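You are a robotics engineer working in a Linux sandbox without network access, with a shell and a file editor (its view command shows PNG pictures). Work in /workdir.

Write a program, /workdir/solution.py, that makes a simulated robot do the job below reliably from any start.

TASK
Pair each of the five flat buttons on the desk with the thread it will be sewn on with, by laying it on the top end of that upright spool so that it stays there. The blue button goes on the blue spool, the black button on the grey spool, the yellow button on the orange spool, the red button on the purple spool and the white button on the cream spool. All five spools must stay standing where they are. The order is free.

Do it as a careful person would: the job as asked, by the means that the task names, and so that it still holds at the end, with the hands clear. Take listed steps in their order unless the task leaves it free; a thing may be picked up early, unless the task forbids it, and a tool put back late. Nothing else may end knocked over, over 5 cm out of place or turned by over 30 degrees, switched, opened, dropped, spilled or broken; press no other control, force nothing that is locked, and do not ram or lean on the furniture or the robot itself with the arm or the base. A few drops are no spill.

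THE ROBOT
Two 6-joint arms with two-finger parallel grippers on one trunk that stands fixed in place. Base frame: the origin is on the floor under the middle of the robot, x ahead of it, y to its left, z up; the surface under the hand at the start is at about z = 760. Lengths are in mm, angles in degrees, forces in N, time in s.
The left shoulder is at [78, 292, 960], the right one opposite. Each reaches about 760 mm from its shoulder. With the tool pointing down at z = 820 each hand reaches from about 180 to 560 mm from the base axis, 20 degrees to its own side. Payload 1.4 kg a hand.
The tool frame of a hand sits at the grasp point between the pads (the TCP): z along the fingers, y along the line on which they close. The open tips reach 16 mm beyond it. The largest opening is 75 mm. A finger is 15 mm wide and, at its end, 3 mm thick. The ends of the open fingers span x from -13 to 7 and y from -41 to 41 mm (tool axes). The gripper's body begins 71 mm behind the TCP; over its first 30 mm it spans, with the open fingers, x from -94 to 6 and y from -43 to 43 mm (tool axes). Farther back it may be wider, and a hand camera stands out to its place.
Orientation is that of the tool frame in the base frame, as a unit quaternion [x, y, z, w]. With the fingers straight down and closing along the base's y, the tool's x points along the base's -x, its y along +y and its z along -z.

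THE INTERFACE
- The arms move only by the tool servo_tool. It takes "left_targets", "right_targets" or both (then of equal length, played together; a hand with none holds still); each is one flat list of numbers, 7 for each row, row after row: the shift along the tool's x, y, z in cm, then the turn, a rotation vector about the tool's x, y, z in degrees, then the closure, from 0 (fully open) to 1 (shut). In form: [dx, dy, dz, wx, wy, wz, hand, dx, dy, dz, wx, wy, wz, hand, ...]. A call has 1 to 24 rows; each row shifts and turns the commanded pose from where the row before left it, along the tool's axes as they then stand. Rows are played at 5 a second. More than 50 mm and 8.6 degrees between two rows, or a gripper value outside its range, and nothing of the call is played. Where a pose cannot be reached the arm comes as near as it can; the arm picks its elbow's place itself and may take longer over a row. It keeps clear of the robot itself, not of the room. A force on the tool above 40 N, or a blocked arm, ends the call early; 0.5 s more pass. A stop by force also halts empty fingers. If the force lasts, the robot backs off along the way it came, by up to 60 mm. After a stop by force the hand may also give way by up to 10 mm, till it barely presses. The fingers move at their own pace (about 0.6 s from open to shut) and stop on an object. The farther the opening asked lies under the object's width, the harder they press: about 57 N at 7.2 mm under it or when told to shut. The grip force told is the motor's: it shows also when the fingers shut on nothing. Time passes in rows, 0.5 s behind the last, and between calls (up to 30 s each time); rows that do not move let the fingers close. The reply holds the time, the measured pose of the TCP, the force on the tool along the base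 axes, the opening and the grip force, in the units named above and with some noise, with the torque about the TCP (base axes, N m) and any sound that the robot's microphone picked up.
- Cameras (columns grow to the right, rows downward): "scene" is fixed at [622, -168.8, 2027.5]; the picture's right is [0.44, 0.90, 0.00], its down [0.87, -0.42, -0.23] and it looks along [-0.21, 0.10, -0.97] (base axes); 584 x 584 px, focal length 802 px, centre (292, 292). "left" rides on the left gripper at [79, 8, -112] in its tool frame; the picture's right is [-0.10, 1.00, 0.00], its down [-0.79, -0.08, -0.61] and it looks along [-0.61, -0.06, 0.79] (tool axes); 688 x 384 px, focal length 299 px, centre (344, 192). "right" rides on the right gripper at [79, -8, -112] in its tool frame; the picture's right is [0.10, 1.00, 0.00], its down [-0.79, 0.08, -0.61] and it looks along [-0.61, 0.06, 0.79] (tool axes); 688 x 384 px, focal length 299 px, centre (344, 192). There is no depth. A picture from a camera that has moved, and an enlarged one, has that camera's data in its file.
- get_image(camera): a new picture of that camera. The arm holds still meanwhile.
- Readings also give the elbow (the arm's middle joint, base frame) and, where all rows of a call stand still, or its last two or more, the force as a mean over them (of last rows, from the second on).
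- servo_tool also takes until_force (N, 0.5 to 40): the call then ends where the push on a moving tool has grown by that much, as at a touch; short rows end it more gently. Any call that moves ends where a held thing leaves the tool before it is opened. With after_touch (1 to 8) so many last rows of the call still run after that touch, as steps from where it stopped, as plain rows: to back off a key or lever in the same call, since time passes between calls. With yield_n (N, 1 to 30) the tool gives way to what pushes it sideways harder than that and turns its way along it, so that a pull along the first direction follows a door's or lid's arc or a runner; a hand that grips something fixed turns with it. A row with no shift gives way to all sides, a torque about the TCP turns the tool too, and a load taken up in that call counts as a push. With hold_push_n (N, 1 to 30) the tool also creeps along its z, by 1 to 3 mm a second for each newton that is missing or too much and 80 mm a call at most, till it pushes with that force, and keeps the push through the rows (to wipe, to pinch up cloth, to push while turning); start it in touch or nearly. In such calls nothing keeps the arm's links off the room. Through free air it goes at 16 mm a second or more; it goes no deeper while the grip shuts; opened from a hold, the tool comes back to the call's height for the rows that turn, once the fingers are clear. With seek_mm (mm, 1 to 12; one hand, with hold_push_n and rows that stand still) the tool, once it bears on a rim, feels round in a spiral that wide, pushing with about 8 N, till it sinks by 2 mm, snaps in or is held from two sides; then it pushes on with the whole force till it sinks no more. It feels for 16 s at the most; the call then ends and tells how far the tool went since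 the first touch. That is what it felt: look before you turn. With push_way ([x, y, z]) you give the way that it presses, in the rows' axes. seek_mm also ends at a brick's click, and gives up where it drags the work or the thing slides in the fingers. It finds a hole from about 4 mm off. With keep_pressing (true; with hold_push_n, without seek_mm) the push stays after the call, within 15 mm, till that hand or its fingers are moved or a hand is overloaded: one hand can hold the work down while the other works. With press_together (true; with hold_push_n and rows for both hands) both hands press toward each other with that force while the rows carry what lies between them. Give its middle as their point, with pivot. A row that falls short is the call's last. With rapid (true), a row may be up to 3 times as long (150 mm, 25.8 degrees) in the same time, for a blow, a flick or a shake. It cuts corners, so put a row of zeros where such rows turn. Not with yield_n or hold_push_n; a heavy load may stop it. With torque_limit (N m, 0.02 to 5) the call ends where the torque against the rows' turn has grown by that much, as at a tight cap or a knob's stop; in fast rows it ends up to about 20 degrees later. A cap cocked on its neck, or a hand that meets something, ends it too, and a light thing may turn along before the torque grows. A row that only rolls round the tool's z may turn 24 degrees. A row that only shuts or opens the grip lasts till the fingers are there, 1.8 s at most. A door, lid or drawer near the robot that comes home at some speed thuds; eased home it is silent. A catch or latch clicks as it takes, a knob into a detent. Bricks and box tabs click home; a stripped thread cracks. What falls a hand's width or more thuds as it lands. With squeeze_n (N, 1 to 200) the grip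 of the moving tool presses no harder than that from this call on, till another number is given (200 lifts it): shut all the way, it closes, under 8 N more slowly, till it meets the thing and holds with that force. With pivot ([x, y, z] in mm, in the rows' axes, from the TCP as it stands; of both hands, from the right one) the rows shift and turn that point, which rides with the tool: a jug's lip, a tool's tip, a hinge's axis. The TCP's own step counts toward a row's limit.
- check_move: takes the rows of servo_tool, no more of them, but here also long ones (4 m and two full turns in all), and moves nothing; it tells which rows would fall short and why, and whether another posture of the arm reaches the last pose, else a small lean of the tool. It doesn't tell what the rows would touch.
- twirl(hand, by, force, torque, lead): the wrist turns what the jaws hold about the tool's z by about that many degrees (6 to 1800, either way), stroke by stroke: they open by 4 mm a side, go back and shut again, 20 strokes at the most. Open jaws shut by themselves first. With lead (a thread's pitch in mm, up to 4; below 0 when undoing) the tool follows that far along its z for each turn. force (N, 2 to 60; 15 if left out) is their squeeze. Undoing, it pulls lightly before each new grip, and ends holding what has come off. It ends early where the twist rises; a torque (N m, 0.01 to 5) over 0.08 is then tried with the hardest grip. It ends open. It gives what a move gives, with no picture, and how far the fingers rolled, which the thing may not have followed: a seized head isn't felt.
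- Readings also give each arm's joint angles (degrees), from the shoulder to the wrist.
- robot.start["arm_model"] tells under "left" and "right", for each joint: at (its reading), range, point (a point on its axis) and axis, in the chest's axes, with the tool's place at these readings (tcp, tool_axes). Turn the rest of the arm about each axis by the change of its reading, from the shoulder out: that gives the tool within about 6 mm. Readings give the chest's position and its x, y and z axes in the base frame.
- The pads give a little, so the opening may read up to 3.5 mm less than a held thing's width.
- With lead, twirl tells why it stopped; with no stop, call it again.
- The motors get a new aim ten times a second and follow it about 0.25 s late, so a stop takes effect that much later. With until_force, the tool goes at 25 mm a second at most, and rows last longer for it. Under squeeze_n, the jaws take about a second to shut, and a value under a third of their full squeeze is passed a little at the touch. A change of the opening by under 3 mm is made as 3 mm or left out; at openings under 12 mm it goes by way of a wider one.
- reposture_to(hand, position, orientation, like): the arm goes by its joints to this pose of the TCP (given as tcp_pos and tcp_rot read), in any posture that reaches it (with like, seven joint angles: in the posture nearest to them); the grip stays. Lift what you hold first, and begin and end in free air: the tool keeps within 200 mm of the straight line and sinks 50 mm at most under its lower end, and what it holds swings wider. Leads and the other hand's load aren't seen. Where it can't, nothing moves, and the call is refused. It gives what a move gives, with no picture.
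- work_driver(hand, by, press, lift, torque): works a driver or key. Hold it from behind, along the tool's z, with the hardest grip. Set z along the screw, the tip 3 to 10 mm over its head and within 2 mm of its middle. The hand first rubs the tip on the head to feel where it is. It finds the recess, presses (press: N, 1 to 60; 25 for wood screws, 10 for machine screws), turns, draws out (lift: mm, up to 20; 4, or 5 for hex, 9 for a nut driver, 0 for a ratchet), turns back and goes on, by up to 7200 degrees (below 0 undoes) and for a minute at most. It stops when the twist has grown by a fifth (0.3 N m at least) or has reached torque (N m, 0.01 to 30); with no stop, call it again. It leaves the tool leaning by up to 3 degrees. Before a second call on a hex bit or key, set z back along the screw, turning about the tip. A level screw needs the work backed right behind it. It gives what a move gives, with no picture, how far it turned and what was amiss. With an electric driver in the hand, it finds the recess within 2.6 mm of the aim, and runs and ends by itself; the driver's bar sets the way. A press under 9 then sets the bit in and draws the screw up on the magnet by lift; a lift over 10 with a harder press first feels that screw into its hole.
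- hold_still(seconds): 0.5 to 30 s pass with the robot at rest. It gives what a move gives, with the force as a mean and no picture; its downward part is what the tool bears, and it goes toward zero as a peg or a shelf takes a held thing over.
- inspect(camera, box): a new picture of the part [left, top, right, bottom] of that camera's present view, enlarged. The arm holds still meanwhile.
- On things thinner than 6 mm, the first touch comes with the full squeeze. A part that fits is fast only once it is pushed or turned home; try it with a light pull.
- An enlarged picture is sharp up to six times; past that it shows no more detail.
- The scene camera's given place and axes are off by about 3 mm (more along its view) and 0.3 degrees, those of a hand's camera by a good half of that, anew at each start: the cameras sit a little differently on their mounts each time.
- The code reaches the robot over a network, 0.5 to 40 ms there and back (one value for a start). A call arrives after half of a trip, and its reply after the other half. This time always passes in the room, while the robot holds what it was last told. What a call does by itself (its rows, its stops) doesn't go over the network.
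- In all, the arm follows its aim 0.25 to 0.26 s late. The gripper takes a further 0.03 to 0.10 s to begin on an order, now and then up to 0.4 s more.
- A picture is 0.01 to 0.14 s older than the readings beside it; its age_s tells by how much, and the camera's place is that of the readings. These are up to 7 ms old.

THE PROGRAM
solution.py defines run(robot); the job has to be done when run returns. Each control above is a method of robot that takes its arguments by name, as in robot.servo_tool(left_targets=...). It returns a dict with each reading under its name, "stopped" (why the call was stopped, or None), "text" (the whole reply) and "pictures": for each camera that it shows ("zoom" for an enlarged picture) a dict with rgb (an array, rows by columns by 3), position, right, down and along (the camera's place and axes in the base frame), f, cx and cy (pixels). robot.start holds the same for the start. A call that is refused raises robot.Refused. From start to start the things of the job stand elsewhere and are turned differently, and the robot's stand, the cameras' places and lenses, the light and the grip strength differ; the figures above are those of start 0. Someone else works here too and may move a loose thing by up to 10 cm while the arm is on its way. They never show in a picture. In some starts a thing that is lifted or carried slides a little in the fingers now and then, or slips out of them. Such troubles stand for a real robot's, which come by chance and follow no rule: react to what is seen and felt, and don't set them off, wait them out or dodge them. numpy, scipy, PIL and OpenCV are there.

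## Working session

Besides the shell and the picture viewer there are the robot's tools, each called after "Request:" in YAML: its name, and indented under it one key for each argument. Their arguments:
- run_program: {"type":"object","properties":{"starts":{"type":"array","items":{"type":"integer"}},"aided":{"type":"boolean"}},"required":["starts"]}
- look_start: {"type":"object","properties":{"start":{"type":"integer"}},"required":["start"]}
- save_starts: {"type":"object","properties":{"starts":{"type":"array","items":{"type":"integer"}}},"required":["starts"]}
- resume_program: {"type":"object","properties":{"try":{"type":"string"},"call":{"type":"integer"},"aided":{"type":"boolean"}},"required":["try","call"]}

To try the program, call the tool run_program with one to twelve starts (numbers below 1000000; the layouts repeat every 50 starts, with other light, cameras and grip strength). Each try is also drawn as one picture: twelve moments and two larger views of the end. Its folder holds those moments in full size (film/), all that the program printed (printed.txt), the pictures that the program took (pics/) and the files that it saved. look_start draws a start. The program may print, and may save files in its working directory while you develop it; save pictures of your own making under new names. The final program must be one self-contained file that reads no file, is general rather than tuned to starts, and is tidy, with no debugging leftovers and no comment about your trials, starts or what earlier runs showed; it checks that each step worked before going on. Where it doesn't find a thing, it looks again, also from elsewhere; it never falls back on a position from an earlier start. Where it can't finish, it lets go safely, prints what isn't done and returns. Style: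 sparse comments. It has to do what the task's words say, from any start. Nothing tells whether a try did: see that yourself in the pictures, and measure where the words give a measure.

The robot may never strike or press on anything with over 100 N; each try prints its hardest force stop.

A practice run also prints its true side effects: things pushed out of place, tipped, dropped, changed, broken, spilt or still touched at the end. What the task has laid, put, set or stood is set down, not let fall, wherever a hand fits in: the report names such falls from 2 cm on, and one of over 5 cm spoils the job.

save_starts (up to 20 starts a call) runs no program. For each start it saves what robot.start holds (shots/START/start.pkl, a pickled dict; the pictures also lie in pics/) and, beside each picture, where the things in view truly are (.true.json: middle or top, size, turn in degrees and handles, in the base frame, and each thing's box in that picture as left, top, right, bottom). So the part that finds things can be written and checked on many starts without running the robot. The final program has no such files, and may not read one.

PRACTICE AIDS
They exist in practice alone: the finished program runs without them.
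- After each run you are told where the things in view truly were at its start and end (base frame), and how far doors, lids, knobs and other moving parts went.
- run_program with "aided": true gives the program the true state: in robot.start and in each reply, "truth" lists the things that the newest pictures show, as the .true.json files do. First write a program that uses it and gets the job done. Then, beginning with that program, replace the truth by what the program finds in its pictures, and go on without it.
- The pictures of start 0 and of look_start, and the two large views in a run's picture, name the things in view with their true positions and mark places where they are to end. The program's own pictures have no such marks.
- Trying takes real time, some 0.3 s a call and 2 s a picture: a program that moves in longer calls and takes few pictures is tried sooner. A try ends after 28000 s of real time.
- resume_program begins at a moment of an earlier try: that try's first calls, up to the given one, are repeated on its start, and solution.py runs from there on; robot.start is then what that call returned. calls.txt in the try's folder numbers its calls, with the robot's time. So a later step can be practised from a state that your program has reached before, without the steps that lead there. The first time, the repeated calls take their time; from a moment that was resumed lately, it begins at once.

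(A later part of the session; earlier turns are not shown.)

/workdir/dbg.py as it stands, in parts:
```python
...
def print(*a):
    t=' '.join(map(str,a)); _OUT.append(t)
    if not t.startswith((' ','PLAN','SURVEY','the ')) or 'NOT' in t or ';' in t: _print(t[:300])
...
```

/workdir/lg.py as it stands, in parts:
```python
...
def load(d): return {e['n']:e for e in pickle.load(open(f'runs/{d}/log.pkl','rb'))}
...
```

Request:
run_program:
  starts: [18,21,22,24,25,26,28,77,54,56,66,79]
  aided: true

```text
start 18: the program ran to its end; ended at 299 s after 272 calls; force stops 0; side effects: none; picture: runs/015_start18/film.png
truly, at the start (base frame, mm): button middle [282.0, -302.0, 762.0], turned -43.0 degrees; thread spool middle [467.0, -254.0, 789.0], turned 45.0 degrees; button middle [337.0, -192.0, 762.0], turned -23.0 degrees; thread spool middle [444.0, -149.0, 789.0], turned -63.0 degrees; button middle [389.0, -107.0, 762.0], turned -49.0 degrees; thread spool middle [510.0, -73.0, 789.0], turned 104.0 degrees; button middle [319.0, 85.0, 762.0], turned -139.0 degrees; thread spool middle [454.0, 103.0, 789.0], turned -26.0 degrees; button middle [414.0, 192.0, 762.0], turned 45.0 degrees; thread spool middle [474.0, 202.0, 789.0], turned 49.0 degrees; sewing thread middle [585.0, -318.0, 760.0]; pair of shorts middle [667.0, -96.0, 766.0], its own corners [[589.0, 37.0, 761.0], [575.0, 41.0, 761.0], [605.0, -321.0, 762.0], [555.0, -198.0, 762.0]], 56% lying open; wrist strap middle [576.0, -480.0, 762.0]
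truly, at the end (base frame, mm): button middle [465.0, -254.0, 820.0], turned -39.0 degrees; thread spool middle [467.0, -254.0, 789.0], turned 45.0 degrees; button middle [442.0, -150.0, 820.0], turned -22.0 degrees; thread spool middle [444.0, -149.0, 789.0], turned -63.0 degrees; button middle [509.0, -75.0, 820.0], turned -67.0 degrees; thread spool middle [510.0, -73.0, 789.0], turned 104.0 degrees; button middle [451.0, 104.0, 820.0], turned -130.0 degrees; thread spool middle [454.0, 103.0, 789.0], turned -26.0 degrees; button middle [474.0, 202.0, 820.0], turned 39.0 degrees; thread spool middle [474.0, 202.0, 789.0], turned 49.0 degrees; wrist strap middle [576.0, -480.0, 762.0]; sewing thread middle [585.0, -318.0, 760.0]; charging cable plug middle [625.0, -498.0, 763.0], turned -54.0 degrees
end real 546 t 291.7

start 21: the program ran to its end; ended at 305 s after 266 calls; force stops 0; side effects: none; picture: runs/015_start21/film.png
truly, at the start (base frame, mm): button middle [420.0, -283.0, 762.0], turned -50.0 degrees; thread spool middle [499.0, -284.0, 789.0], turned 78.0 degrees; button middle [317.0, -186.0, 762.0], turned -8.0 degrees; thread spool middle [483.0, -212.0, 789.0], turned 4.0 degrees; button middle [432.0, -129.0, 762.0], turned 153.0 degrees; thread spool middle [564.0, -109.0, 789.0], turned -161.0 degrees; button middle [451.0, 119.0, 762.0], turned -143.0 degrees; thread spool middle [521.0, 87.0, 789.0], turned 78.0 degrees; button middle [421.0, 223.0, 762.0], turned 158.0 degrees; thread spool middle [518.0, 228.0, 789.0], turned 148.0 degrees
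truly, at the end (base frame, mm): button middle [499.0, -285.0, 820.0], turned -51.0 degrees; thread spool middle [499.0, -284.0, 789.0], turned 78.0 degrees; button middle [482.0, -212.0, 820.0], turned -15.0 degrees; thread spool middle [483.0, -212.0, 789.0], turned 4.0 degrees; button middle [564.0, -110.0, 820.0], turned 151.0 degrees; thread spool middle [564.0, -109.0, 789.0], turned -161.0 degrees; button middle [522.0, 87.0, 820.0], turned -135.0 degrees; thread spool middle [521.0, 87.0, 789.0], turned 78.0 degrees; button middle [517.0, 228.0, 820.0], turned 161.0 degrees; thread spool middle [518.0, 228.0, 789.0], turned 148.0 degrees; wrist strap middle [626.0, -480.0, 762.0]
end real 547 t 296.9

start 22: the program ran to its end; ended at 802 s after 751 calls; force stops 0; side effects: none; picture: runs/015_start22/film.png
truly, at the start (base frame, mm): button middle [275.0, -224.0, 762.0], turned -36.0 degrees; thread spool middle [386.0, -241.0, 789.0], turned 136.0 degrees; button middle [330.0, -127.0, 762.0], turned 155.0 degrees; thread spool middle [404.0, -162.0, 789.0], turned -134.0 degrees; button middle [297.0, -47.0, 762.0], turned 8.0 degrees; thread spool middle [468.0, -3.0, 789.0], turned 137.0 degrees; button middle [326.0, 149.0, 762.0], turned -100.0 degrees; thread spool middle [451.0, 191.0, 789.0], turned -120.0 degrees; button middle [308.0, 249.0, 762.0], turned -21.0 degrees; thread spool middle [415.0, 286.0, 789.0], turned -172.0 degrees; sewing thread middle [585.0, -268.0, 760.0]; pair of shorts middle [667.0, -46.0, 766.0], its own corners [[589.0, 87.0, 761.0], [575.0, 91.0, 761.0], [605.0, -271.0, 762.0], [555.0, -148.0, 762.0]], 56% lying open
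truly, at the end (base frame, mm): button middle [275.0, -224.0, 762.0], turned -36.0 degrees; thread spool middle [386.0, -241.0, 789.0], turned 136.0 degrees; button middle [330.0, -127.0, 762.0], turned 155.0 degrees; thread spool middle [404.0, -162.0, 789.0], turned -134.0 degrees; button middle [297.0, -47.0, 762.0], turned 8.0 degrees; thread spool middle [468.0, -3.0, 789.0], turned 137.0 degrees; button middle [450.0, 190.0, 820.0], turned -90.0 degrees; thread spool middle [451.0, 191.0, 789.0], turned -120.0 degrees; button middle [415.0, 286.0, 820.0], turned -14.0 degrees; thread spool middle [415.0, 286.0, 789.0], turned -172.0 degrees; wrist strap middle [576.0, -430.0, 762.0]
blue button: the right hand does not settle over the blue button
black button: the right hand does not settle over the black button
yellow button: the right hand does not settle over the yellow button
blue button: the right hand does not settle over the blue button
black button: the right hand does not settle over the black button
yellow button: the right hand does not settle over the yellow button
blue button: the right hand does not settle over the blue button
black button: the right hand does not settle over the black button
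yellow button: the right hand does not settle over the yellow button
blue button: the right hand does not settle over the blue button
black button: the right hand does not settle over the black button
yellow button: the right hand does not settle over the yellow button
blue button: the right hand does not settle over the blue button
black button: the right hand does not settle over the black button
yellow button: the right hand does not settle over the yellow button
the blue button is NOT on the blue spool
the black button is NOT on the grey spool
the yellow button is NOT on the orange spool
end real 1023 t 797.6

start 24: the program ran to its end; ended at 304 s after 273 calls; force stops 0; side effects: none; picture: runs/015_start24/film.png
truly, at the start (base frame, mm): button middle [411.0, -352.0, 762.0], turned -107.0 degrees; thread spool middle [522.0, -265.0, 789.0], turned -25.0 degrees; button middle [376.0, -229.0, 762.0], turned -38.0 degrees; thread spool middle [491.0, -190.0, 789.0], turned -62.0 degrees; button middle [424.0, -150.0, 762.0], turned -135.0 degrees; thread spool middle [538.0, -159.0, 789.0], turned 108.0 degrees; button middle [447.0, 44.0, 762.0], turned -175.0 degrees; thread spool middle [500.0, 30.0, 789.0], turned -90.0 degrees; button middle [471.0, 193.0, 762.0], turned -83.0 degrees; thread spool middle [515.0, 76.0, 789.0], turned 173.0 degrees; sewing thread middle [635.0, -368.0, 760.0]
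truly, at the end (base frame, mm): button middle [522.0, -264.0, 820.0], turned -99.0 degrees; thread spool middle [522.0, -265.0, 789.0], turned -25.0 degrees; button middle [490.0, -190.0, 820.0], turned -40.0 degrees; thread spool middle [491.0, -190.0, 789.0], turned -62.0 degrees; button middle [538.0, -158.0, 820.0], turned -154.0 degrees; thread spool middle [538.0, -159.0, 789.0], turned 108.0 degrees; button middle [502.0, 30.0, 820.0], turned 163.0 degrees; thread spool middle [500.0, 30.0, 789.0], turned -90.0 degrees; button middle [515.0, 76.0, 820.0], turned -74.0 degrees; thread spool middle [515.0, 76.0, 789.0], turned 173.0 degrees
end real 514 t 298.0

start 25: the program ran to its end; ended at 328 s after 281 calls; force stops 0; side effects: none; picture: runs/015_start25/film.png
truly, at the start (base frame, mm): button middle [426.0, -359.0, 762.0], turned 49.0 degrees; thread spool middle [535.0, -318.0, 789.0], turned -82.0 degrees; button middle [421.0, -243.0, 762.0], turned 106.0 degrees; thread spool middle [528.0, -225.0, 789.0], turned -98.0 degrees; button middle [369.0, -163.0, 762.0], turned -7.0 degrees; thread spool middle [530.0, -115.0, 789.0], turned -100.0 degrees; button middle [476.0, 33.0, 762.0], turned -96.0 degrees; thread spool middle [533.0, 24.0, 789.0], turned -174.0 degrees; button middle [407.0, 102.0, 762.0], turned 75.0 degrees; thread spool middle [500.0, 165.0, 789.0], turned -134.0 degrees
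truly, at the end (base frame, mm): button middle [534.0, -317.0, 820.0], turned 43.0 degrees; thread spool middle [535.0, -318.0, 789.0], turned -82.0 degrees; button middle [528.0, -225.0, 820.0], turned 108.0 degrees; thread spool middle [528.0, -225.0, 789.0], turned -98.0 degrees; button middle [530.0, -116.0, 820.0], turned -9.0 degrees; thread spool middle [530.0, -115.0, 789.0], turned -100.0 degrees; button middle [533.0, 24.0, 820.0], turned -103.0 degrees; thread spool middle [533.0, 24.0, 789.0], turned -174.0 degrees; button middle [500.0, 165.0, 820.0], turned 83.0 degrees; thread spool middle [500.0, 165.0, 789.0], turned -134.0 degrees
blue button: the blue button has moved
end real 574 t 321.5

start 26: the program ran to its end; ended at 304 s after 273 calls; force stops 0; side effects: none; picture: runs/015_start26/film.png
truly, at the start (base frame, mm): button middle [407.0, -289.0, 762.0], turned -81.0 degrees; thread spool middle [547.0, -267.0, 789.0], turned -85.0 degrees; button middle [426.0, -198.0, 762.0], turned 97.0 degrees; thread spool middle [533.0, -138.0, 789.0], turned 110.0 degrees; button middle [439.0, -114.0, 762.0], turned 74.0 degrees; thread spool middle [581.0, -17.0, 789.0], turned -101.0 degrees; button middle [392.0, 71.0, 762.0], turned -68.0 degrees; thread spool middle [534.0, 150.0, 789.0], turned 133.0 degrees; button middle [434.0, 197.0, 762.0], turned 83.0 degrees; thread spool middle [505.0, 220.0, 789.0], turned 154.0 degrees; sewing thread middle [685.0, -318.0, 760.0]
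truly, at the end (base frame, mm): button middle [547.0, -267.0, 820.0], turned -80.0 degrees; thread spool middle [547.0, -267.0, 789.0], turned -85.0 degrees; button middle [533.0, -138.0, 820.0], turned 99.0 degrees; thread spool middle [533.0, -138.0, 789.0], turned 110.0 degrees; button middle [582.0, -17.0, 820.0], turned 75.0 degrees; thread spool middle [581.0, -17.0, 789.0], turned -101.0 degrees; button middle [534.0, 150.0, 820.0], turned -58.0 degrees; thread spool middle [534.0, 150.0, 789.0], turned 133.0 degrees; button middle [506.0, 219.0, 820.0], turned 75.0 degrees; thread spool middle [505.0, 220.0, 789.0], turned 154.0 degrees
end real 556 t 297.2

start 28: the program ran to its end; ended at 345 s after 304 calls; force stops 0; side effects: none; picture: runs/015_start28/film.png
truly, at the start (base frame, mm): button middle [340.0, -292.0, 762.0], turned 150.0 degrees; thread spool middle [487.0, -285.0, 789.0], turned -124.0 degrees; button middle [414.0, -158.0, 762.0], turned 90.0 degrees; thread spool middle [526.0, -148.0, 789.0], turned 110.0 degrees; button middle [383.0, -106.0, 762.0], turned 19.0 degrees; thread spool middle [547.0, -32.0, 789.0], turned 167.0 degrees; button middle [349.0, 136.0, 762.0], turned 23.0 degrees; thread spool middle [488.0, 87.0, 789.0], turned -168.0 degrees; button middle [432.0, 259.0, 762.0], turned 122.0 degrees; thread spool middle [561.0, 225.0, 789.0], turned 3.0 degrees; sewing thread middle [635.0, -318.0, 760.0]; pair of shorts middle [717.0, -96.0, 766.0], its own corners [[639.0, 37.0, 761.0], [625.0, 41.0, 761.0], [655.0, -321.0, 762.0], [605.0, -198.0, 762.0]], 56% lying open; wrist strap middle [626.0, -480.0, 762.0]
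truly, at the end (base frame, mm): button middle [487.0, -285.0, 820.0], turned 151.0 degrees; thread spool middle [487.0, -285.0, 789.0], turned -124.0 degrees; button middle [525.0, -148.0, 820.0], turned 88.0 degrees; thread spool middle [526.0, -148.0, 789.0], turned 110.0 degrees; button middle [547.0, -32.0, 820.0], turned 17.0 degrees; thread spool middle [547.0, -32.0, 789.0], turned 167.0 degrees; button middle [486.0, 87.0, 820.0], turned 16.0 degrees; thread spool middle [488.0, 87.0, 789.0], turned -168.0 degrees; button middle [560.0, 225.0, 820.0], turned 121.0 degrees; thread spool middle [561.0, 225.0, 789.0], turned 3.0 degrees; wrist strap middle [626.0, -480.0, 762.0]
truly, parts that move: blue door tag turns from -35 (shut) to 35 (open) degrees: -0 at the start, -0 to -0 on the way, -0 at the end; door key turns from -35 (shut) to 35 (open) degrees: 0 at the start, 0 to 0 on the way, 0 at the end; bead loop turns from -35 (shut) to 35 (open) degrees: 0 at the start, 0 to 0 on the way, 0 at the end
red button: the red button has moved
end real 613 t 337.0

start 77: the program ran to its end; ended at 304 s after 275 calls; force stops 0; side effects: none; picture: runs/015_start77/film.png
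truly, at the start (base frame, mm): button middle [359.0, -327.0, 762.0], turned -126.0 degrees; thread spool middle [515.0, -251.0, 789.0], turned -124.0 degrees; button middle [393.0, -193.0, 762.0], turned 77.0 degrees; thread spool middle [461.0, -166.0, 789.0], turned 144.0 degrees; button middle [432.0, -139.0, 762.0], turned -1.0 degrees; thread spool middle [514.0, -68.0, 789.0], turned 165.0 degrees; button middle [343.0, 85.0, 762.0], turned 74.0 degrees; thread spool middle [449.0, 21.0, 789.0], turned -166.0 degrees; button middle [413.0, 226.0, 762.0], turned -135.0 degrees; thread spool middle [515.0, 190.0, 789.0], turned 105.0 degrees; sewing thread middle [635.0, -318.0, 760.0]; wrist strap middle [626.0, -480.0, 762.0]
truly, at the end (base frame, mm): button middle [514.0, -252.0, 820.0], turned -119.0 degrees; thread spool middle [515.0, -251.0, 789.0], turned -124.0 degrees; button middle [461.0, -166.0, 820.0], turned 78.0 degrees; thread spool middle [461.0, -166.0, 789.0], turned 144.0 degrees; button middle [518.0, -70.0, 820.0], turned 1.0 degrees; thread spool middle [514.0, -68.0, 789.0], turned 165.0 degrees; button middle [450.0, 21.0, 820.0], turned 75.0 degrees; thread spool middle [449.0, 21.0, 789.0], turned -166.0 degrees; button middle [514.0, 190.0, 820.0], turned -136.0 degrees; thread spool middle [515.0, 190.0, 789.0], turned 105.0 degrees
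end real 536 t 297.5

start 54: the program ran to its end; ended at 295 s after 261 calls; force stops 0; side effects: none; picture: runs/015_start54/film.png
truly, at the start (base frame, mm): button middle [444.0, -210.0, 762.0], turned 53.0 degrees; thread spool middle [479.0, -231.0, 789.0], turned 152.0 degrees; button middle [410.0, -140.0, 762.0], turned -18.0 degrees; thread spool middle [468.0, -107.0, 789.0], turned -29.0 degrees; button middle [415.0, -67.0, 762.0], turned -154.0 degrees; thread spool middle [499.0, -37.0, 789.0], turned -173.0 degrees; button middle [402.0, 118.0, 762.0], turned -76.0 degrees; thread spool middle [475.0, 148.0, 789.0], turned -128.0 degrees; button middle [433.0, 271.0, 762.0], turned 98.0 degrees; thread spool middle [466.0, 226.0, 789.0], turned -22.0 degrees; wrist strap middle [626.0, -430.0, 762.0]
truly, at the end (base frame, mm): button middle [480.0, -231.0, 820.0], turned 90.0 degrees; thread spool middle [479.0, -231.0, 789.0], turned 152.0 degrees; button middle [468.0, -107.0, 820.0], turned -25.0 degrees; thread spool middle [468.0, -107.0, 789.0], turned -29.0 degrees; button middle [499.0, -38.0, 820.0], turned -172.0 degrees; thread spool middle [499.0, -37.0, 789.0], turned -173.0 degrees; button middle [474.0, 149.0, 820.0], turned -56.0 degrees; thread spool middle [475.0, 148.0, 789.0], turned -128.0 degrees; button middle [467.0, 225.0, 820.0], turned 121.0 degrees; thread spool middle [466.0, 226.0, 789.0], turned -22.0 degrees
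end real 525 t 290.1

start 56: the program ran to its end; ended at 358 s after 317 calls; force stops 0; side effects: none; picture: runs/015_start56/film.png
truly, at the start (base frame, mm): button middle [350.0, -347.0, 762.0], turned -83.0 degrees; thread spool middle [465.0, -276.0, 789.0], turned 3.0 degrees; button middle [449.0, -202.0, 762.0], turned -173.0 degrees; thread spool middle [498.0, -232.0, 789.0], turned -91.0 degrees; button middle [446.0, -141.0, 762.0], turned -157.0 degrees; thread spool middle [545.0, -180.0, 789.0], turned -74.0 degrees; button middle [450.0, 100.0, 762.0], turned -88.0 degrees; thread spool middle [481.0, 76.0, 789.0], turned 76.0 degrees; button middle [432.0, 175.0, 762.0], turned 150.0 degrees; thread spool middle [488.0, 181.0, 789.0], turned 98.0 degrees; sewing thread middle [635.0, -318.0, 760.0]; wrist strap middle [626.0, -480.0, 762.0]
truly, at the end (base frame, mm): button middle [464.0, -276.0, 820.0], turned -72.0 degrees; thread spool middle [465.0, -276.0, 789.0], turned 3.0 degrees; button middle [498.0, -233.0, 820.0], turned -160.0 degrees; thread spool middle [498.0, -232.0, 789.0], turned -91.0 degrees; button middle [543.0, -181.0, 820.0], turned -162.0 degrees; thread spool middle [545.0, -180.0, 789.0], turned -74.0 degrees; button middle [480.0, 75.0, 820.0], turned -80.0 degrees; thread spool middle [481.0, 76.0, 789.0], turned 76.0 degrees; button middle [489.0, 181.0, 820.0], turned 137.0 degrees; thread spool middle [488.0, 181.0, 789.0], turned 98.0 degrees; wrist strap middle [626.0, -480.0, 762.0]
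blue button: the blue button has moved
end real 628 t 350.8

start 66: the program ran to its end; ended at 333 s after 277 calls; force stops 0; side effects: none; picture: runs/015_start66/film.png
truly, at the start (base frame, mm): button middle [471.0, -196.0, 762.0], turned -125.0 degrees; thread spool middle [550.0, -217.0, 789.0], turned -1.0 degrees; button middle [397.0, -89.0, 762.0], turned -148.0 degrees; thread spool middle [530.0, -87.0, 789.0], turned -123.0 degrees; button middle [450.0, -50.0, 762.0], turned -90.0 degrees; thread spool middle [584.0, 50.0, 789.0], turned -132.0 degrees; button middle [455.0, 165.0, 762.0], turned 40.0 degrees; thread spool middle [517.0, 176.0, 789.0], turned 71.0 degrees; button middle [494.0, 254.0, 762.0], turned 67.0 degrees; thread spool middle [520.0, 284.0, 789.0], turned 99.0 degrees; sewing thread middle [685.0, -268.0, 760.0]; wrist strap middle [676.0, -430.0, 762.0]
truly, at the end (base frame, mm): button middle [550.0, -218.0, 820.0], turned -122.0 degrees; thread spool middle [550.0, -217.0, 789.0], turned -1.0 degrees; button middle [530.0, -87.0, 820.0], turned -155.0 degrees; thread spool middle [530.0, -87.0, 789.0], turned -123.0 degrees; button middle [585.0, 51.0, 820.0], turned -80.0 degrees; thread spool middle [584.0, 50.0, 789.0], turned -132.0 degrees; button middle [517.0, 177.0, 820.0], turned 42.0 degrees; thread spool middle [517.0, 176.0, 789.0], turned 71.0 degrees; button middle [521.0, 283.0, 820.0], turned 38.0 degrees; thread spool middle [520.0, 284.0, 789.0], turned 99.0 degrees
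black button: the black button has moved
end real 559 t 329.5

start 79: the program ran to its end; ended at 318 s after 296 calls; force stops 0; side effects: none; picture: runs/015_start79/film.png
truly, at the start (base frame, mm): button middle [369.0, -292.0, 762.0], turned -159.0 degrees; thread spool middle [477.0, -310.0, 789.0], turned 133.0 degrees; button middle [383.0, -206.0, 762.0], turned -72.0 degrees; thread spool middle [498.0, -185.0, 789.0], turned -32.0 degrees; button middle [352.0, -104.0, 762.0], turned -138.0 degrees; thread spool middle [545.0, -105.0, 789.0], turned 149.0 degrees; button middle [334.0, 64.0, 762.0], turned -150.0 degrees; thread spool middle [498.0, 126.0, 789.0], turned -53.0 degrees; button middle [439.0, 212.0, 762.0], turned 35.0 degrees; thread spool middle [470.0, 213.0, 789.0], turned -16.0 degrees; sewing thread middle [635.0, -318.0, 760.0]; wrist strap middle [626.0, -480.0, 762.0]; charging cable plug middle [675.0, -498.0, 763.0], turned -54.0 degrees; pair of shorts middle [717.0, -96.0, 766.0], its own corners [[639.0, 37.0, 761.0], [625.0, 41.0, 761.0], [655.0, -321.0, 762.0], [605.0, -198.0, 762.0]], 56% lying open
truly, at the end (base frame, mm): button middle [476.0, -311.0, 820.0], turned -160.0 degrees; thread spool middle [477.0, -310.0, 789.0], turned 133.0 degrees; button middle [497.0, -186.0, 820.0], turned -73.0 degrees; thread spool middle [498.0, -185.0, 789.0], turned -32.0 degrees; button middle [545.0, -105.0, 820.0], turned -145.0 degrees; thread spool middle [545.0, -105.0, 789.0], turned 149.0 degrees; button middle [500.0, 126.0, 820.0], turned -138.0 degrees; thread spool middle [498.0, 126.0, 789.0], turned -53.0 degrees; button middle [470.0, 215.0, 820.0], turned 28.0 degrees; thread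 spool middle [470.0, 213.0, 789.0], turned -16.0 degrees; wrist strap middle [626.0, -480.0, 762.0]
end real 544 t 311.5
```

```bash
cd /workdir && sed -n 14,75p runs/015_start22/log.txt | grep -v "seen\|dshift" | cut -c1-170
```

```text
SURVEY lost set() paired [] real 21
PLAN blue right 12 11 real 21
  travel right to [ 262.6 -232.4  869.9] miss[-2.  -0.1 -0.3] t=17.4
  #1 CALIB right True [1.5 1.6 0.5]
   #2 ok  grey spool [ 406.6 -168.8  816.9] lean[1.3 1. ] sup[100  87 100  87] vis[100 100 100 100] m0.57 col[-24  -5 -10] mv[-0.1 -0.2]
   #2 ok  blue spool [ 388.4 -246.7  816.1] lean[1.4 0.5] sup[ 91 100  95  68] vis[100 100 100 100] m0.54 col[-25 -34 -70] mv[ 0.  -0.1]
   #2 ok  yellow button [309.7 -43.1 748.1] lean[ 0.5 -0.1] sup[100] vis[100] m0.66 col[ 42  16 127] mv[0.1 0.5]
   #2 ok  blue button [ 276.4 -227.3  761.1] lean[0.9 0.6] sup[100] vis[100] m0.58 col[ 14 -62 -68] mv[ 0.1 -0.2]
PLAN blue right 12 11 real 30
  travel right to [ 272.6 -230.7  861.9] miss[-0.8  0.6 -0.8] t=20.8
  step to [ 272.6 -230.7  841.9] miss[-0.5  0.3 -0.6] rot[-0.   0.1 -0. ] F[0.1, -0.4, 1.4]
   #3 ok  blue button [ 273.4 -230.3  762.1] lean[-0.3  0.6] sup[100] vis[100] m0.56 col[ 18 -56 -65] mv[ 0.  -0.4]
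   #3 ok  black button [ 329.7 -132.   760.6] lean[0.  0.5] sup[100] vis[100] m0.66 col[-82 -12 -17] mv[-0.2  0.8]
   #3 ok  yellow button [297.3 -48.8 758.7] lean[ 0.1 -0.3] sup[87] vis[100] m0.58 col[ 44  15 111] mv[ 0.5 -0.2]
  step to [ 272.6 -231.   829.9] miss[-0.1  0.2 -0.2] rot[-0.1  0.2  0.2] F[-0.7, -0.4, 1.5]
   #4 ok  blue button [ 271.9 -231.4  763.1] lean[ 0.3 -0.5] sup[100] vis[100] m0.51 col[ 21 -65 -70] mv[-0. -0.]
   target in tool [15.7 -0.1 81.8] tip z 68.1
  HOME blue h=68 None miss[-0.4  0.  -0.7]
  step to [ 272.5 -231.1  796.9] miss[-0.6 -0.4  0. ] rot[ 0.   0.2 -0.1] F[-0.3, 0.0, 1.8]
   #5 ok  blue button [ 271.8 -231.3  763. ] lean[-0.2  0.2] sup[100] vis[100] m0.47 col[ 18 -57 -67] mv[-0.1 -0. ]
   target in tool [ 8.5  0.3 50. ] tip z 35.5
  HOME blue h=35 None miss[-0.7 -0.5 -0.3]
  step to [ 272.4 -231.1  771.9] miss[0.  0.2 0.4] rot[ 0.2  0.  -0.1] F[0.5, 1.2, 2.4]
   #6 ok  blue button [ 272.  -231.2  762.8] lean[0.1 0.3] sup[100] vis[100] m0.50 col[  8 -46 -61] mv[0. 0.]
   target in tool [ 4.3  0.4 25.8] tip z 10.9
  HOME blue h=10 None miss[ 0.  -0.4  0.1]
  step to [ 272.5 -231.1  764.9] miss[-1.5 -0.1 -0.7] rot[-0.1  0.3  0.2] F[0.6, -0.5, 1.1]
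  step to [ 272.5 -231.1  761.9] miss[0.5 0.  0.2] rot[ 0.   0.  -0.1] F[0.7, 0.5, 2.6]
  step to [ 272.5 -231.1  759.4] miss[0.2 0.1 1.6] rot[ 0.   0.  -0.1] F[-0.3, -1.4, 3.5]
  step to [ 272.5 -231.1  756.9] miss[0.2 0.1 4.1] rot[ 0.   0.  -0.1] F[-0.5, 0.2, 2.9]
  step to [ 272.5 -231.1  754.4] miss[0.2 0.1 6.6] rot[ 0.   0.  -0.1] F[0.5, -0.2, 3.9]
  step to [ 272.5 -231.1  759.8] miss[-2.4 -0.8  1.5] rot[-0.1  0.5 -0.1] F[1.2, 0.2, -0.9]
   #7 ok  blue button [ 271.6 -230.4  762.3] lean[0.2 0.5] sup[93] vis[100] m0.44 col[ -5 -41 -55] mv[-0.1 -0. ]
   target in tool [-0.3  1.3 15.3] tip z -0.2
  step to [ 270.3 -232.8  770.8] miss[-0.   0.3  5.4] rot[ 0.2  0.3 -0.1] F[-0.2, -0.2, -2.9]
  step to [ 272.3 -231.1  771.9] miss[-1.3 -0.6  4.1] rot[-0.1  0.   0.1] F[-3.6, -1.7, 1.0]
   #8 ok  blue button [ 272.4 -231.5  761.9] lean[-0.2  0.1] sup[100] vis[100] m0.48 col[ 11 -45 -60] mv[-0. -0.]
   target in tool [ 3.3  0.2 29.9] tip z 14.7
  step to [ 272.3 -231.2  771.9] miss[-0.6  0.3  2.4] rot[ 0.2  0.2 -0.1] F[-1.4, -0.1, 0.1]
   #9 ok  blue button [ 272.9 -231.6  761.8] lean[-0.3  0.3] sup[100] vis[100] m0.47 col[ 11 -48 -62] mv[ 0.2 -0. ]
   target in tool [ 3.8 -0.6 28.1] tip z 13.1
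  HOME blue h=10 None miss[-1.1  0.4  2.3]
  step to [ 272.5 -231.2  764.9] miss[1.6 0.6 2. ] rot[ 0.  -0.1 -0.1] F[-0.3, 0.3, 1.3]
  step to [ 272.5 -231.2  761.9] miss[2.2 1.7 2.1] rot[ 0.1 -0.4  0. ] F[0.7, -0.8, 1.5]
  step to [ 272.5 -231.2  759.4] miss[2.6 0.9 2.8] rot[ 0.2 -0.4 -0.1] F[-0.3, 0.7, 2.6]
  step to [ 272.5 -231.2  756.9] miss[2.2 1.8 4. ] rot[ 0.2 -0.3  0.2] F[-0.3, -1.0, 5.6]
  step to [ 272.5 -231.2  754.4] miss[2.2 1.8 6.5] rot[ 0.2 -0.3  0.2] F[0.0, 0.2, 5.0]
  step to [ 272.5 -231.2  759.7] miss[-3.1 -1.   1.8] rot[-0.3  0.9 -0. ] F[1.4, 1.1, -3.2]
   #10 ok  blue button [ 272.1 -230.7  761.7] lean[0.  0.5] sup[93] vis[100] m0.44 col[ -8 -36 -54] mv[-0.2 -0. ]
   target in tool [-1.2  1.1 15.8] tip z 0.1
  step to [ 269.2 -232.9  771.2] miss[-3.3  0.3  7.4] rot[0.1 0.4 0.1] F[0.5, 0.4, -2.9]
  step to [ 272.3 -231.2  771.9] miss[1.2 1.5 4.3] rot[ 0.2 -0.   0.2] F[-2.7, -0.9, 0.2]
   #11 ok  blue button [ 272.4 -230.7  761.9] lean[0.1 0.1] sup[100] vis[100] m0.49 col[ 13 -50 -63] mv[0.1 0.1]
```

```bash
cd /workdir && awk 'NR>75' runs/015_start22/log.txt | grep "step to\|does not\|PLAN\|travel" | head -60 | cut -c1-130; python - <<'E'
import pickle,numpy as np
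np.set_printoptions(precision=2,suppress=True,linewidth=200)
S=pickle.load(open('runs/015_start22/steps.pkl','rb'))
for side,(start,goal,lead,end),k,miss,t in S[:34]:
    print(k.get('learn',''),'want',goal-start,'lead',lead,'trail',goal+lead-end,'miss',miss.round(1))
E
```

```text
  step to [ 272.4 -231.2  771.9] miss[1.3 0.5 2.7] rot[-0.1 -0.  -0.3] F[-0.9, -0.5, 0.7]
  step to [ 272.4 -231.2  764.9] miss[-1.9  0.2  2.4] rot[-0.3  0.5 -0. ] F[0.8, -0.6, 1.5]
  step to [ 272.4 -231.2  761.9] miss[-1.9  0.   2.6] rot[-0.2  0.5 -0.1] F[0.7, -0.2, 1.6]
  step to [ 272.4 -231.2  759.4] miss[-1.7 -0.1  2.4] rot[-0.1  0.6 -0.1] F[-0.1, 0.1, 2.4]
  step to [ 272.4 -231.2  756.9] miss[-1.4 -0.1  4.2] rot[-0.1  0.4 -0.1] F[-0.5, -1.0, 1.9]
  step to [ 272.4 -231.2  754.4] miss[-1.4 -0.1  6.7] rot[-0.1  0.4 -0.1] F[-0.4, 0.2, 2.6]
  step to [ 272.4 -231.2  751.9] miss[-1.5 -0.1  9.1] rot[-0.1  0.4 -0.1] F[0.3, 0.7, 3.0]
  step to [ 272.4 -231.2  759.8] miss[-6.4 -1.3  3.6] rot[-0.4  1.5 -0. ] F[0.9, -1.0, -2.4]
  step to [ 265.9 -233.1  773.3] miss[-5.7 -0.9 12.7] rot[-0.2  1.  -0. ] F[0.3, -1.1, -1.6]
  step to [ 272.5 -231.1  771.9] miss[-2.6 -0.5  7.9] rot[-0.1  0.6 -0.2] F[-3.2, -0.9, 0.8]
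  step to [ 272.4 -231.2  771.9] miss[-2.4  0.4  7.4] rot[-0.1  0.5  0.1] F[1.0, 2.1, 1.6]
  step to [ 272.5 -231.2  771.9] miss[-6.2 -2.1  5.6] rot[-0.3  1.1  0.1] F[1.6, 1.5, -0.3]
  step to [ 272.3 -231.3  771.9] miss[-6.1 -1.6  5.5] rot[-0.3  1.   0.1] F[-0.9, 1.2, 0.5]
  step to [ 272.4 -231.3  771.9] miss[-6.9 -2.7  5.4] rot[-0.5  1.2 -0. ] F[-2.6, 0.4, 0.5]
  step to [ 272.4 -231.3  771.9] miss[-6.9 -2.1  5.2] rot[-0.5  1.1  0.3] F[-2.0, -0.6, 0.4]
  step to [ 272.4 -231.2  771.9] miss[-6.6 -1.8  5.5] rot[-0.1  1.3  0.1] F[-1.7, -1.1, -1.0]
  step to [ 272.4 -231.3  771.9] miss[-7.1 -2.   5. ] rot[-0.2  1.2  0.1] F[1.2, 1.9, -0.1]
blue button: the right hand does not settle over the blue button
  step to [ 261.6 -234.4  861.9] miss[-5.8 -2.  11.2] rot[-0.5  0.6  0.1] F[0.4, -0.8, -1.9]
  travel right to [ 216.6 -249.1  910. ] miss[ 0.1  1.5 12. ] t=75.8
  travel right to [ 225 -500  960] miss[-0.4  3.4 12.8] t=79.5
PLAN black right 12 27 real 115
  travel right to [ 280.1 -150.9  869.9] miss[-4.2 -1.6 15.5] t=89.3
PLAN black right 12 27 real 124
  travel right to [ 327.1 -133.7  861.9] miss[-5.1 -0.1 16.4] t=92.9
  step to [ 327.1 -133.7  841.9] miss[-1.6  1.7 16.8] rot[ 0.1 -0.1 -0.3] F[-0.9, -0.1, 2.3]
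  step to [ 326.9 -133.7  829.9] miss[-2.  -1.   6.5] rot[-0.1  0.5  0.1] F[-0.3, 0.0, 1.7]
  step to [ 326.8 -133.8  796.9] miss[-7.8 -2.9  4. ] rot[-0.6  1.1 -0. ] F[-0.4, -0.1, 1.6]
  step to [ 326.8 -133.5  796.9] miss[2.2 1.9 6.9] rot[ 0.2 -0.1  0. ] F[-2.7, -1.8, -0.7]
  step to [ 326.7 -133.5  796.9] miss[-6.2 -3.2  1.8] rot[-0.5  1.2  0.2] F[0.8, 1.0, 0.4]
  step to [ 326.7 -133.5  796.9] miss[-1.8 -1.8  4.3] rot[-0.3  0.6 -0. ] F[-2.0, -0.3, -0.1]
  step to [ 326.9 -133.6  771.9] miss[-7.3 -3.4  4.2] rot[-0.3  0.9 -0. ] F[-0.3, 1.5, 2.3]
  step to [ 326.8 -133.6  771.9] miss[-4.6 -2.8  4.1] rot[-0.4  0.7  0.2] F[-1.3, -1.3, 0.3]
  step to [ 326.8 -133.6  771.9] miss[-4.5 -2.5  4.2] rot[-0.3  0.7 -0. ] F[-1.8, -2.1, 0.1]
  step to [ 326.8 -133.6  771.9] miss[-1.6 -0.7  5.4] rot[-0.1  0.4  0. ] F[-3.2, -1.7, 0.8]
  step to [ 327.  -133.7  771.9] miss[-3.8 -1.3  4.2] rot[-0.2  0.4  0.1] F[0.7, 1.1, 0.5]
  step to [ 326.8 -133.6  771.9] miss[-3.3 -1.6  4.2] rot[-0.2  0.4  0.1] F[-1.6, -0.2, 0.6]
  step to [ 327.  -133.6  771.9] miss[-3.4 -1.9  4.2] rot[-0.2  0.4  0.1] F[-0.8, -0.2, 0.9]
  step to [ 327.  -133.6  771.9] miss[-1.7 -1.1  5.2] rot[-0.2  0.3 -0. ] F[-3.1, -2.1, 1.1]
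  step to [ 326.9 -133.6  764.9] miss[-4.3 -1.9  4.6] rot[-0.2  0.5  0.1] F[-1.1, -1.3, 1.5]
  step to [ 326.9 -133.6  761.9] miss[-3.3 -2.7  5.3] rot[-0.3  0.6 -0.2] F[-3.0, -1.2, 1.4]
  step to [ 326.9 -133.6  759.4] miss[-4.4 -1.9  5. ] rot[-0.6  0.6  0. ] F[-1.2, -0.7, 1.8]
  step to [ 326.9 -133.6  756.9] miss[-2.7 -3.1  6.1] rot[-0.4  0.4 -0.2] F[-0.4, 1.3, 2.1]
  step to [ 326.9 -133.6  754.4] miss[-3.7 -1.8  7.9] rot[-0.4  0.6  0.1] F[-0.1, -0.4, 4.5]
  step to [ 326.9 -133.6  761.1] miss[-2.9 -3.3  2. ] rot[-0.6  0.6 -0.1] F[-2.0, -0.7, -0.2]
  step to [ 323.7 -137.5  773. ] miss[-3.7 -3.2 12.3] rot[-0.4  0.4 -0.1] F[2.6, 2.5, -0.9]
  step to [ 327.  -133.6  771.9] miss[-5.  -1.1  4.5] rot[-0.5  0.8  0.1] F[-2.5, -1.6, 0.8]
  step to [ 326.9 -133.5  771.9] miss[-2.9 -2.   4.4] rot[-0.2  0.7 -0. ] F[-0.8, -0.4, 1.7]
  step to [ 326.8 -133.7  771.9] miss[-3.7 -3.2  3.5] rot[-0.6  0.6 -0.1] F[0.4, 1.4, 0.8]
  step to [ 327.  -133.7  771.9] miss[-4.3 -2.1  3.9] rot[-0.5  0.5  0.1] F[-1.4, -2.0, 0.1]
  step to [ 326.9 -133.7  771.9] miss[-3.5 -2.9  4. ] rot[-0.2  0.8 -0.1] F[-3.1, -1.3, 0.5]
  step to [ 327.  -133.7  771.9] miss[-2.9 -1.9  3.7] rot[-0.3  0.5  0.2] F[-1.5, -0.8, -0.1]
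  step to [ 326.8 -133.8  771.9] miss[-2.3 -1.6  4.2] rot[-0.3  0.5  0.2] F[-2.1, -1.7, 0.6]
  step to [ 326.7 -133.8  771.9] miss[-1.5 -1.2  4.4] rot[-0.1  0.4  0.2] F[1.9, 0.5, 0.4]
  step to [ 326.8 -133.7  764.9] miss[-2.7 -1.5  6.2] rot[-0.3  0.5 -0.3] F[0.7, -0.8, 1.6]
  step to [ 326.8 -133.7  761.9] miss[-2.2 -1.4  7. ] rot[-0.2  0.5 -0. ] F[0.8, 0.1, 2.2]
  step to [ 326.8 -133.7  759.4] miss[-2.8 -2.2  6.6] rot[-0.5  0.4  0.1] F[0.2, -0.3, 1.0]
  step to [ 326.8 -133.7  756.9] miss[-3.2 -1.8  6.1] rot[-0.4  0.7 -0. ] F[-1.1, -0.4, 1.8]
  step to [ 326.8 -133.7  754.4] miss[-2.7 -1.9  7.4] rot[-0.4  0.6 -0. ] F[0.7, 0.5, 3.6]
  step to [ 326.8 -133.7  751.9] miss[-2.6 -2.1  9.8] rot[-0.4  0.6 -0. ] F[0.3, 0.1, 7.2]
 want [ 0.09  2.06  3.05 -5.38  0.4   0.03] lead [ 0.15  0.5   0.25 -0.2   0.15  0.  ] trail [ 0.02  0.38  0.2  -0.16  0.11 -0.14] miss [-0.5  0.3 -0.6]
 want [-0.11  1.68  1.38 -3.23 -0.05  0.02] lead [-0.15  0.43  0.22 -0.18 -0.01  0.  ] trail [-0.2   0.25  0.35 -0.28  0.02  0.14] miss [-0.1  0.2 -0.2]
 want [-0.06  5.34  3.88 -9.28  0.01  0.08] lead [-0.18  0.32  0.3  -0.24 -0.01  0.15] trail [-0.04  0.31  0.33 -0.46  0.1   0.14] miss [-0.6 -0.4  0. ]
 want [ 0.12  4.98  2.37 -7.56  0.06 -0.06] lead [ 0.07  0.32  0.32 -0.37  0.13 -0.15] trail [ 0.2   0.42  0.31 -0.43  0.34 -0.15] miss [0.  0.2 0.4]
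0 want [ 0.17  1.59  0.55 -2.15  0.11  0.06] lead [ 0.24  0.38  0.32 -0.4   0.26  0.14] trail [ 0.1   0.24  0.24 -0.49  0.23  0.25] miss [-1.5 -0.1 -0.7]
0 want [-0.14  0.55  0.15 -0.99 -0.03  0.1 ] lead [-0.09  0.38  0.32 -0.4   0.05  0.14] trail [-0.03  0.31  0.47 -0.53  0.08  0.11] miss [0.5 0.  0.2]
0 want [ 0.06  0.51  0.34 -0.89  0.03 -0.04] lead [ 0.24  0.38  0.32 -0.4   0.05 -0.  ] trail [ 0.26  0.68  0.52 -0.95  0.07 -0.09] miss [0.2 0.1 1.6]
0 want [ 0.02  0.89  0.37 -1.3   0.02 -0.08] lead [ 0.07  0.38  0.32 -0.4   0.05 -0.15] trail [ 0.09  1.27  0.69 -1.71  0.07 -0.23] miss [0.2 0.1 4.1]
0 want [ 0.02  1.48  0.53 -2.06  0.02 -0.08] lead [ 0.07  0.38  0.32 -0.4   0.05 -0.15] trail [ 0.09  1.87  0.85 -2.47  0.07 -0.23] miss [0.2 0.1 6.6]
0 want [ 0.02  0.21  0.17 -0.43  0.02 -0.08] lead [ 0.07  0.38  0.32 -0.4   0.05 -0.15] trail [ 0.11  0.78  0.38 -1.38  0.08 -0.23] miss [-2.4 -0.8  1.5]
0 want [-0.02 -2.79 -0.1   2.25 -0.06 -0.13] lead [ 0.07 -0.5  -0.25  0.2  -0.15 -0.15] trail [ 0.26  0.5   0.45 -1.7   0.2  -0.1 ] miss [-0.   0.3  5.4]
 want [ 0.41  1.25  0.03 -1.47  0.4   0.27] lead [ 0.24  0.38  0.03 -0.4   0.26  0.14] trail [ 0.19  1.48  0.13 -1.67  0.19  0.24] miss [-1.3 -0.6  4.1]
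 want [-0.2   1.1   0.05 -1.26 -0.24 -0.1 ] lead [-0.09  1.13  0.03 -1.25 -0.15 -0.15] trail [ 0.03  1.65  0.24 -2.08  0.15 -0.16] miss [-0.6  0.3  2.4]
0 want [-0.08  2.08  0.76 -3.04  0.07 -0.21] lead [-0.02  1.44  0.32 -1.75  0.22 -0.16] trail [-0.06  1.7   0.72 -2.29  0.17 -0.27] miss [1.6 0.6 2. ]
0 want [-0.03  0.94  0.63 -1.45 -0.05 -0.12] lead [ 0.09  1.44  0.32 -1.75  0.03 -0.16] trail [-0.1   1.73  0.68 -2.03  0.01 -0.31] miss [2.2 1.7 2.1]
0 want [-0.19  0.87  0.54 -1.04 -0.02 -0.15] lead [-0.02  1.44  0.32 -1.75  0.12 -0.16] trail [ 0.02  1.88  0.75 -2.24  0.14 -0.2 ] miss [2.6 0.9 2.8]
0 want [ 0.04  1.03  0.6  -1.25  0.02 -0.05] lead [ 0.09  1.44  0.32 -1.75  0.12  0.02] trail [-0.05  2.2   0.78 -2.57  0.24  0.01] miss [2.2 1.8 4. ]
0 want [-0.15  1.36  0.63 -1.58  0.11 -0.01] lead [-0.02  1.44  0.32 -1.75  0.22  0.02] trail [-0.17  2.8   0.95 -3.33  0.33  0.01] miss [2.2 1.8 6.5]
0 want [-0.15  0.11  0.28  0.02  0.11 -0.01] lead [-0.02  1.44  0.32 -0.78  0.22  0.02] trail [-0.02  1.72  0.67 -2.33  0.24  0.01] miss [-3.1 -1.   1.8]
0 want [-0.03 -3.1   0.28  1.82 -0.07 -0.1 ] lead [ 0.09 -0.5   0.32  0.2   0.03 -0.16] trail [-0.09  1.41  0.68 -2.45  0.23 -0.25] miss [-3.3  0.3  7.4]
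 want [-0.04  2.42 -0.5  -2.29  0.23  0.05] lead [ 0.09  1.44 -0.25 -1.75  0.22  0.02] trail [ 0.02  2.16  0.38 -2.98  0.43  0.06] miss [1.2 1.5 4.3]
 want [-0.02  0.75  0.46 -1.12  0.09  0.06] lead [ 0.09  1.87  0.32 -2.    0.43  0.2 ] trail [ 0.03  2.2   0.85 -2.87  0.27 -0.17] miss [1.3 0.5 2.7]
0 want [-0.11  1.92  1.04 -3.01 -0.26 -0.43] lead [-0.02  2.    0.73 -2.    0.03 -0.16] trail [-0.28  2.37  1.15 -3.41 -0.08 -0.41] miss [-1.9  0.2  2.4]
0 want [-0.26  1.06  0.64 -2.32 -0.11 -0.26] lead [-0.02  2.    0.73 -2.    0.03 -0.16] trail [-0.22  2.44  1.14 -3.47 -0.08 -0.47] miss [-1.9  0.   2.6]
0 want [-0.2   1.03  0.59 -2.23 -0.11 -0.31] lead [-0.02  2.    0.73 -2.    0.03 -0.16] trail [-0.08  2.41  1.11 -3.37  0.06 -0.34] miss [-1.7 -0.1  2.4]
0 want [-0.06  1.    0.56 -2.13  0.03 -0.18] lead [-0.02  2.    0.73 -2.    0.18 -0.16] trail [-0.08  2.87  1.19 -3.8   0.18 -0.33] miss [-1.4 -0.1  4.2]
0 want [-0.06  1.47  0.63 -2.56 -0.   -0.17] lead [-0.02  2.    0.73 -2.    0.18 -0.16] trail [-0.08  3.47  1.35 -4.56  0.18 -0.33] miss [-1.4 -0.1  6.7]
0 want [-0.06  2.08  0.78 -3.33 -0.   -0.17] lead [-0.02  2.    0.73 -2.    0.18 -0.16] trail [-0.08  4.07  1.48 -5.29  0.18 -0.34] miss [-1.5 -0.1  9.1]
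0 want [-0.06  0.19  0.23 -0.89 -0.01 -0.18] lead [-0.02  2.    0.73 -2.    0.18 -0.16] trail [-0.18  2.79  1.1  -4.7   0.23 -0.37] miss [-6.4 -1.3  3.6]
0 want [-0.04 -3.61  0.87  1.14 -0.08 -0.12] lead [ 0.09 -0.5   0.73  0.2   0.03 -0.16] trail [-0.04  2.51  1.66 -4.73  0.17 -0.33] miss [-5.7 -0.9 12.7]
 want [-0.24  4.64 -0.51 -5.12  0.12 -0.28] lead [-0.02  2.    0.13 -2.    0.34 -0.16] trail [-0.04  3.65  0.91 -5.09  0.38 -0.43] miss [-2.6 -0.5  7.9]
 want [-0.26  1.67  0.77 -3.12 -0.1  -0.52] lead [-0.04  2.    0.73 -2.    0.03 -0.41] trail [-0.3   3.57  1.44 -4.8   0.04 -0.57] miss [-2.4  0.4  7.4]
 want [-0.25  1.63  0.62 -2.78 -0.08 -0.18] lead [-0.28  2.    1.24 -2.    0.03 -0.51] trail [-0.27  3.53  1.41 -4.81  0.12 -0.41] miss [-6.2 -2.1  5.6]
 want [-0.14  1.61  0.04 -2.73 -0.1  -0.16] lead [-0.27  2.    0.97 -2.    0.08 -0.45] trail [-0.38  3.48  1.17 -4.77  0.13 -0.46] miss [-6.1 -1.6  5.5]
```

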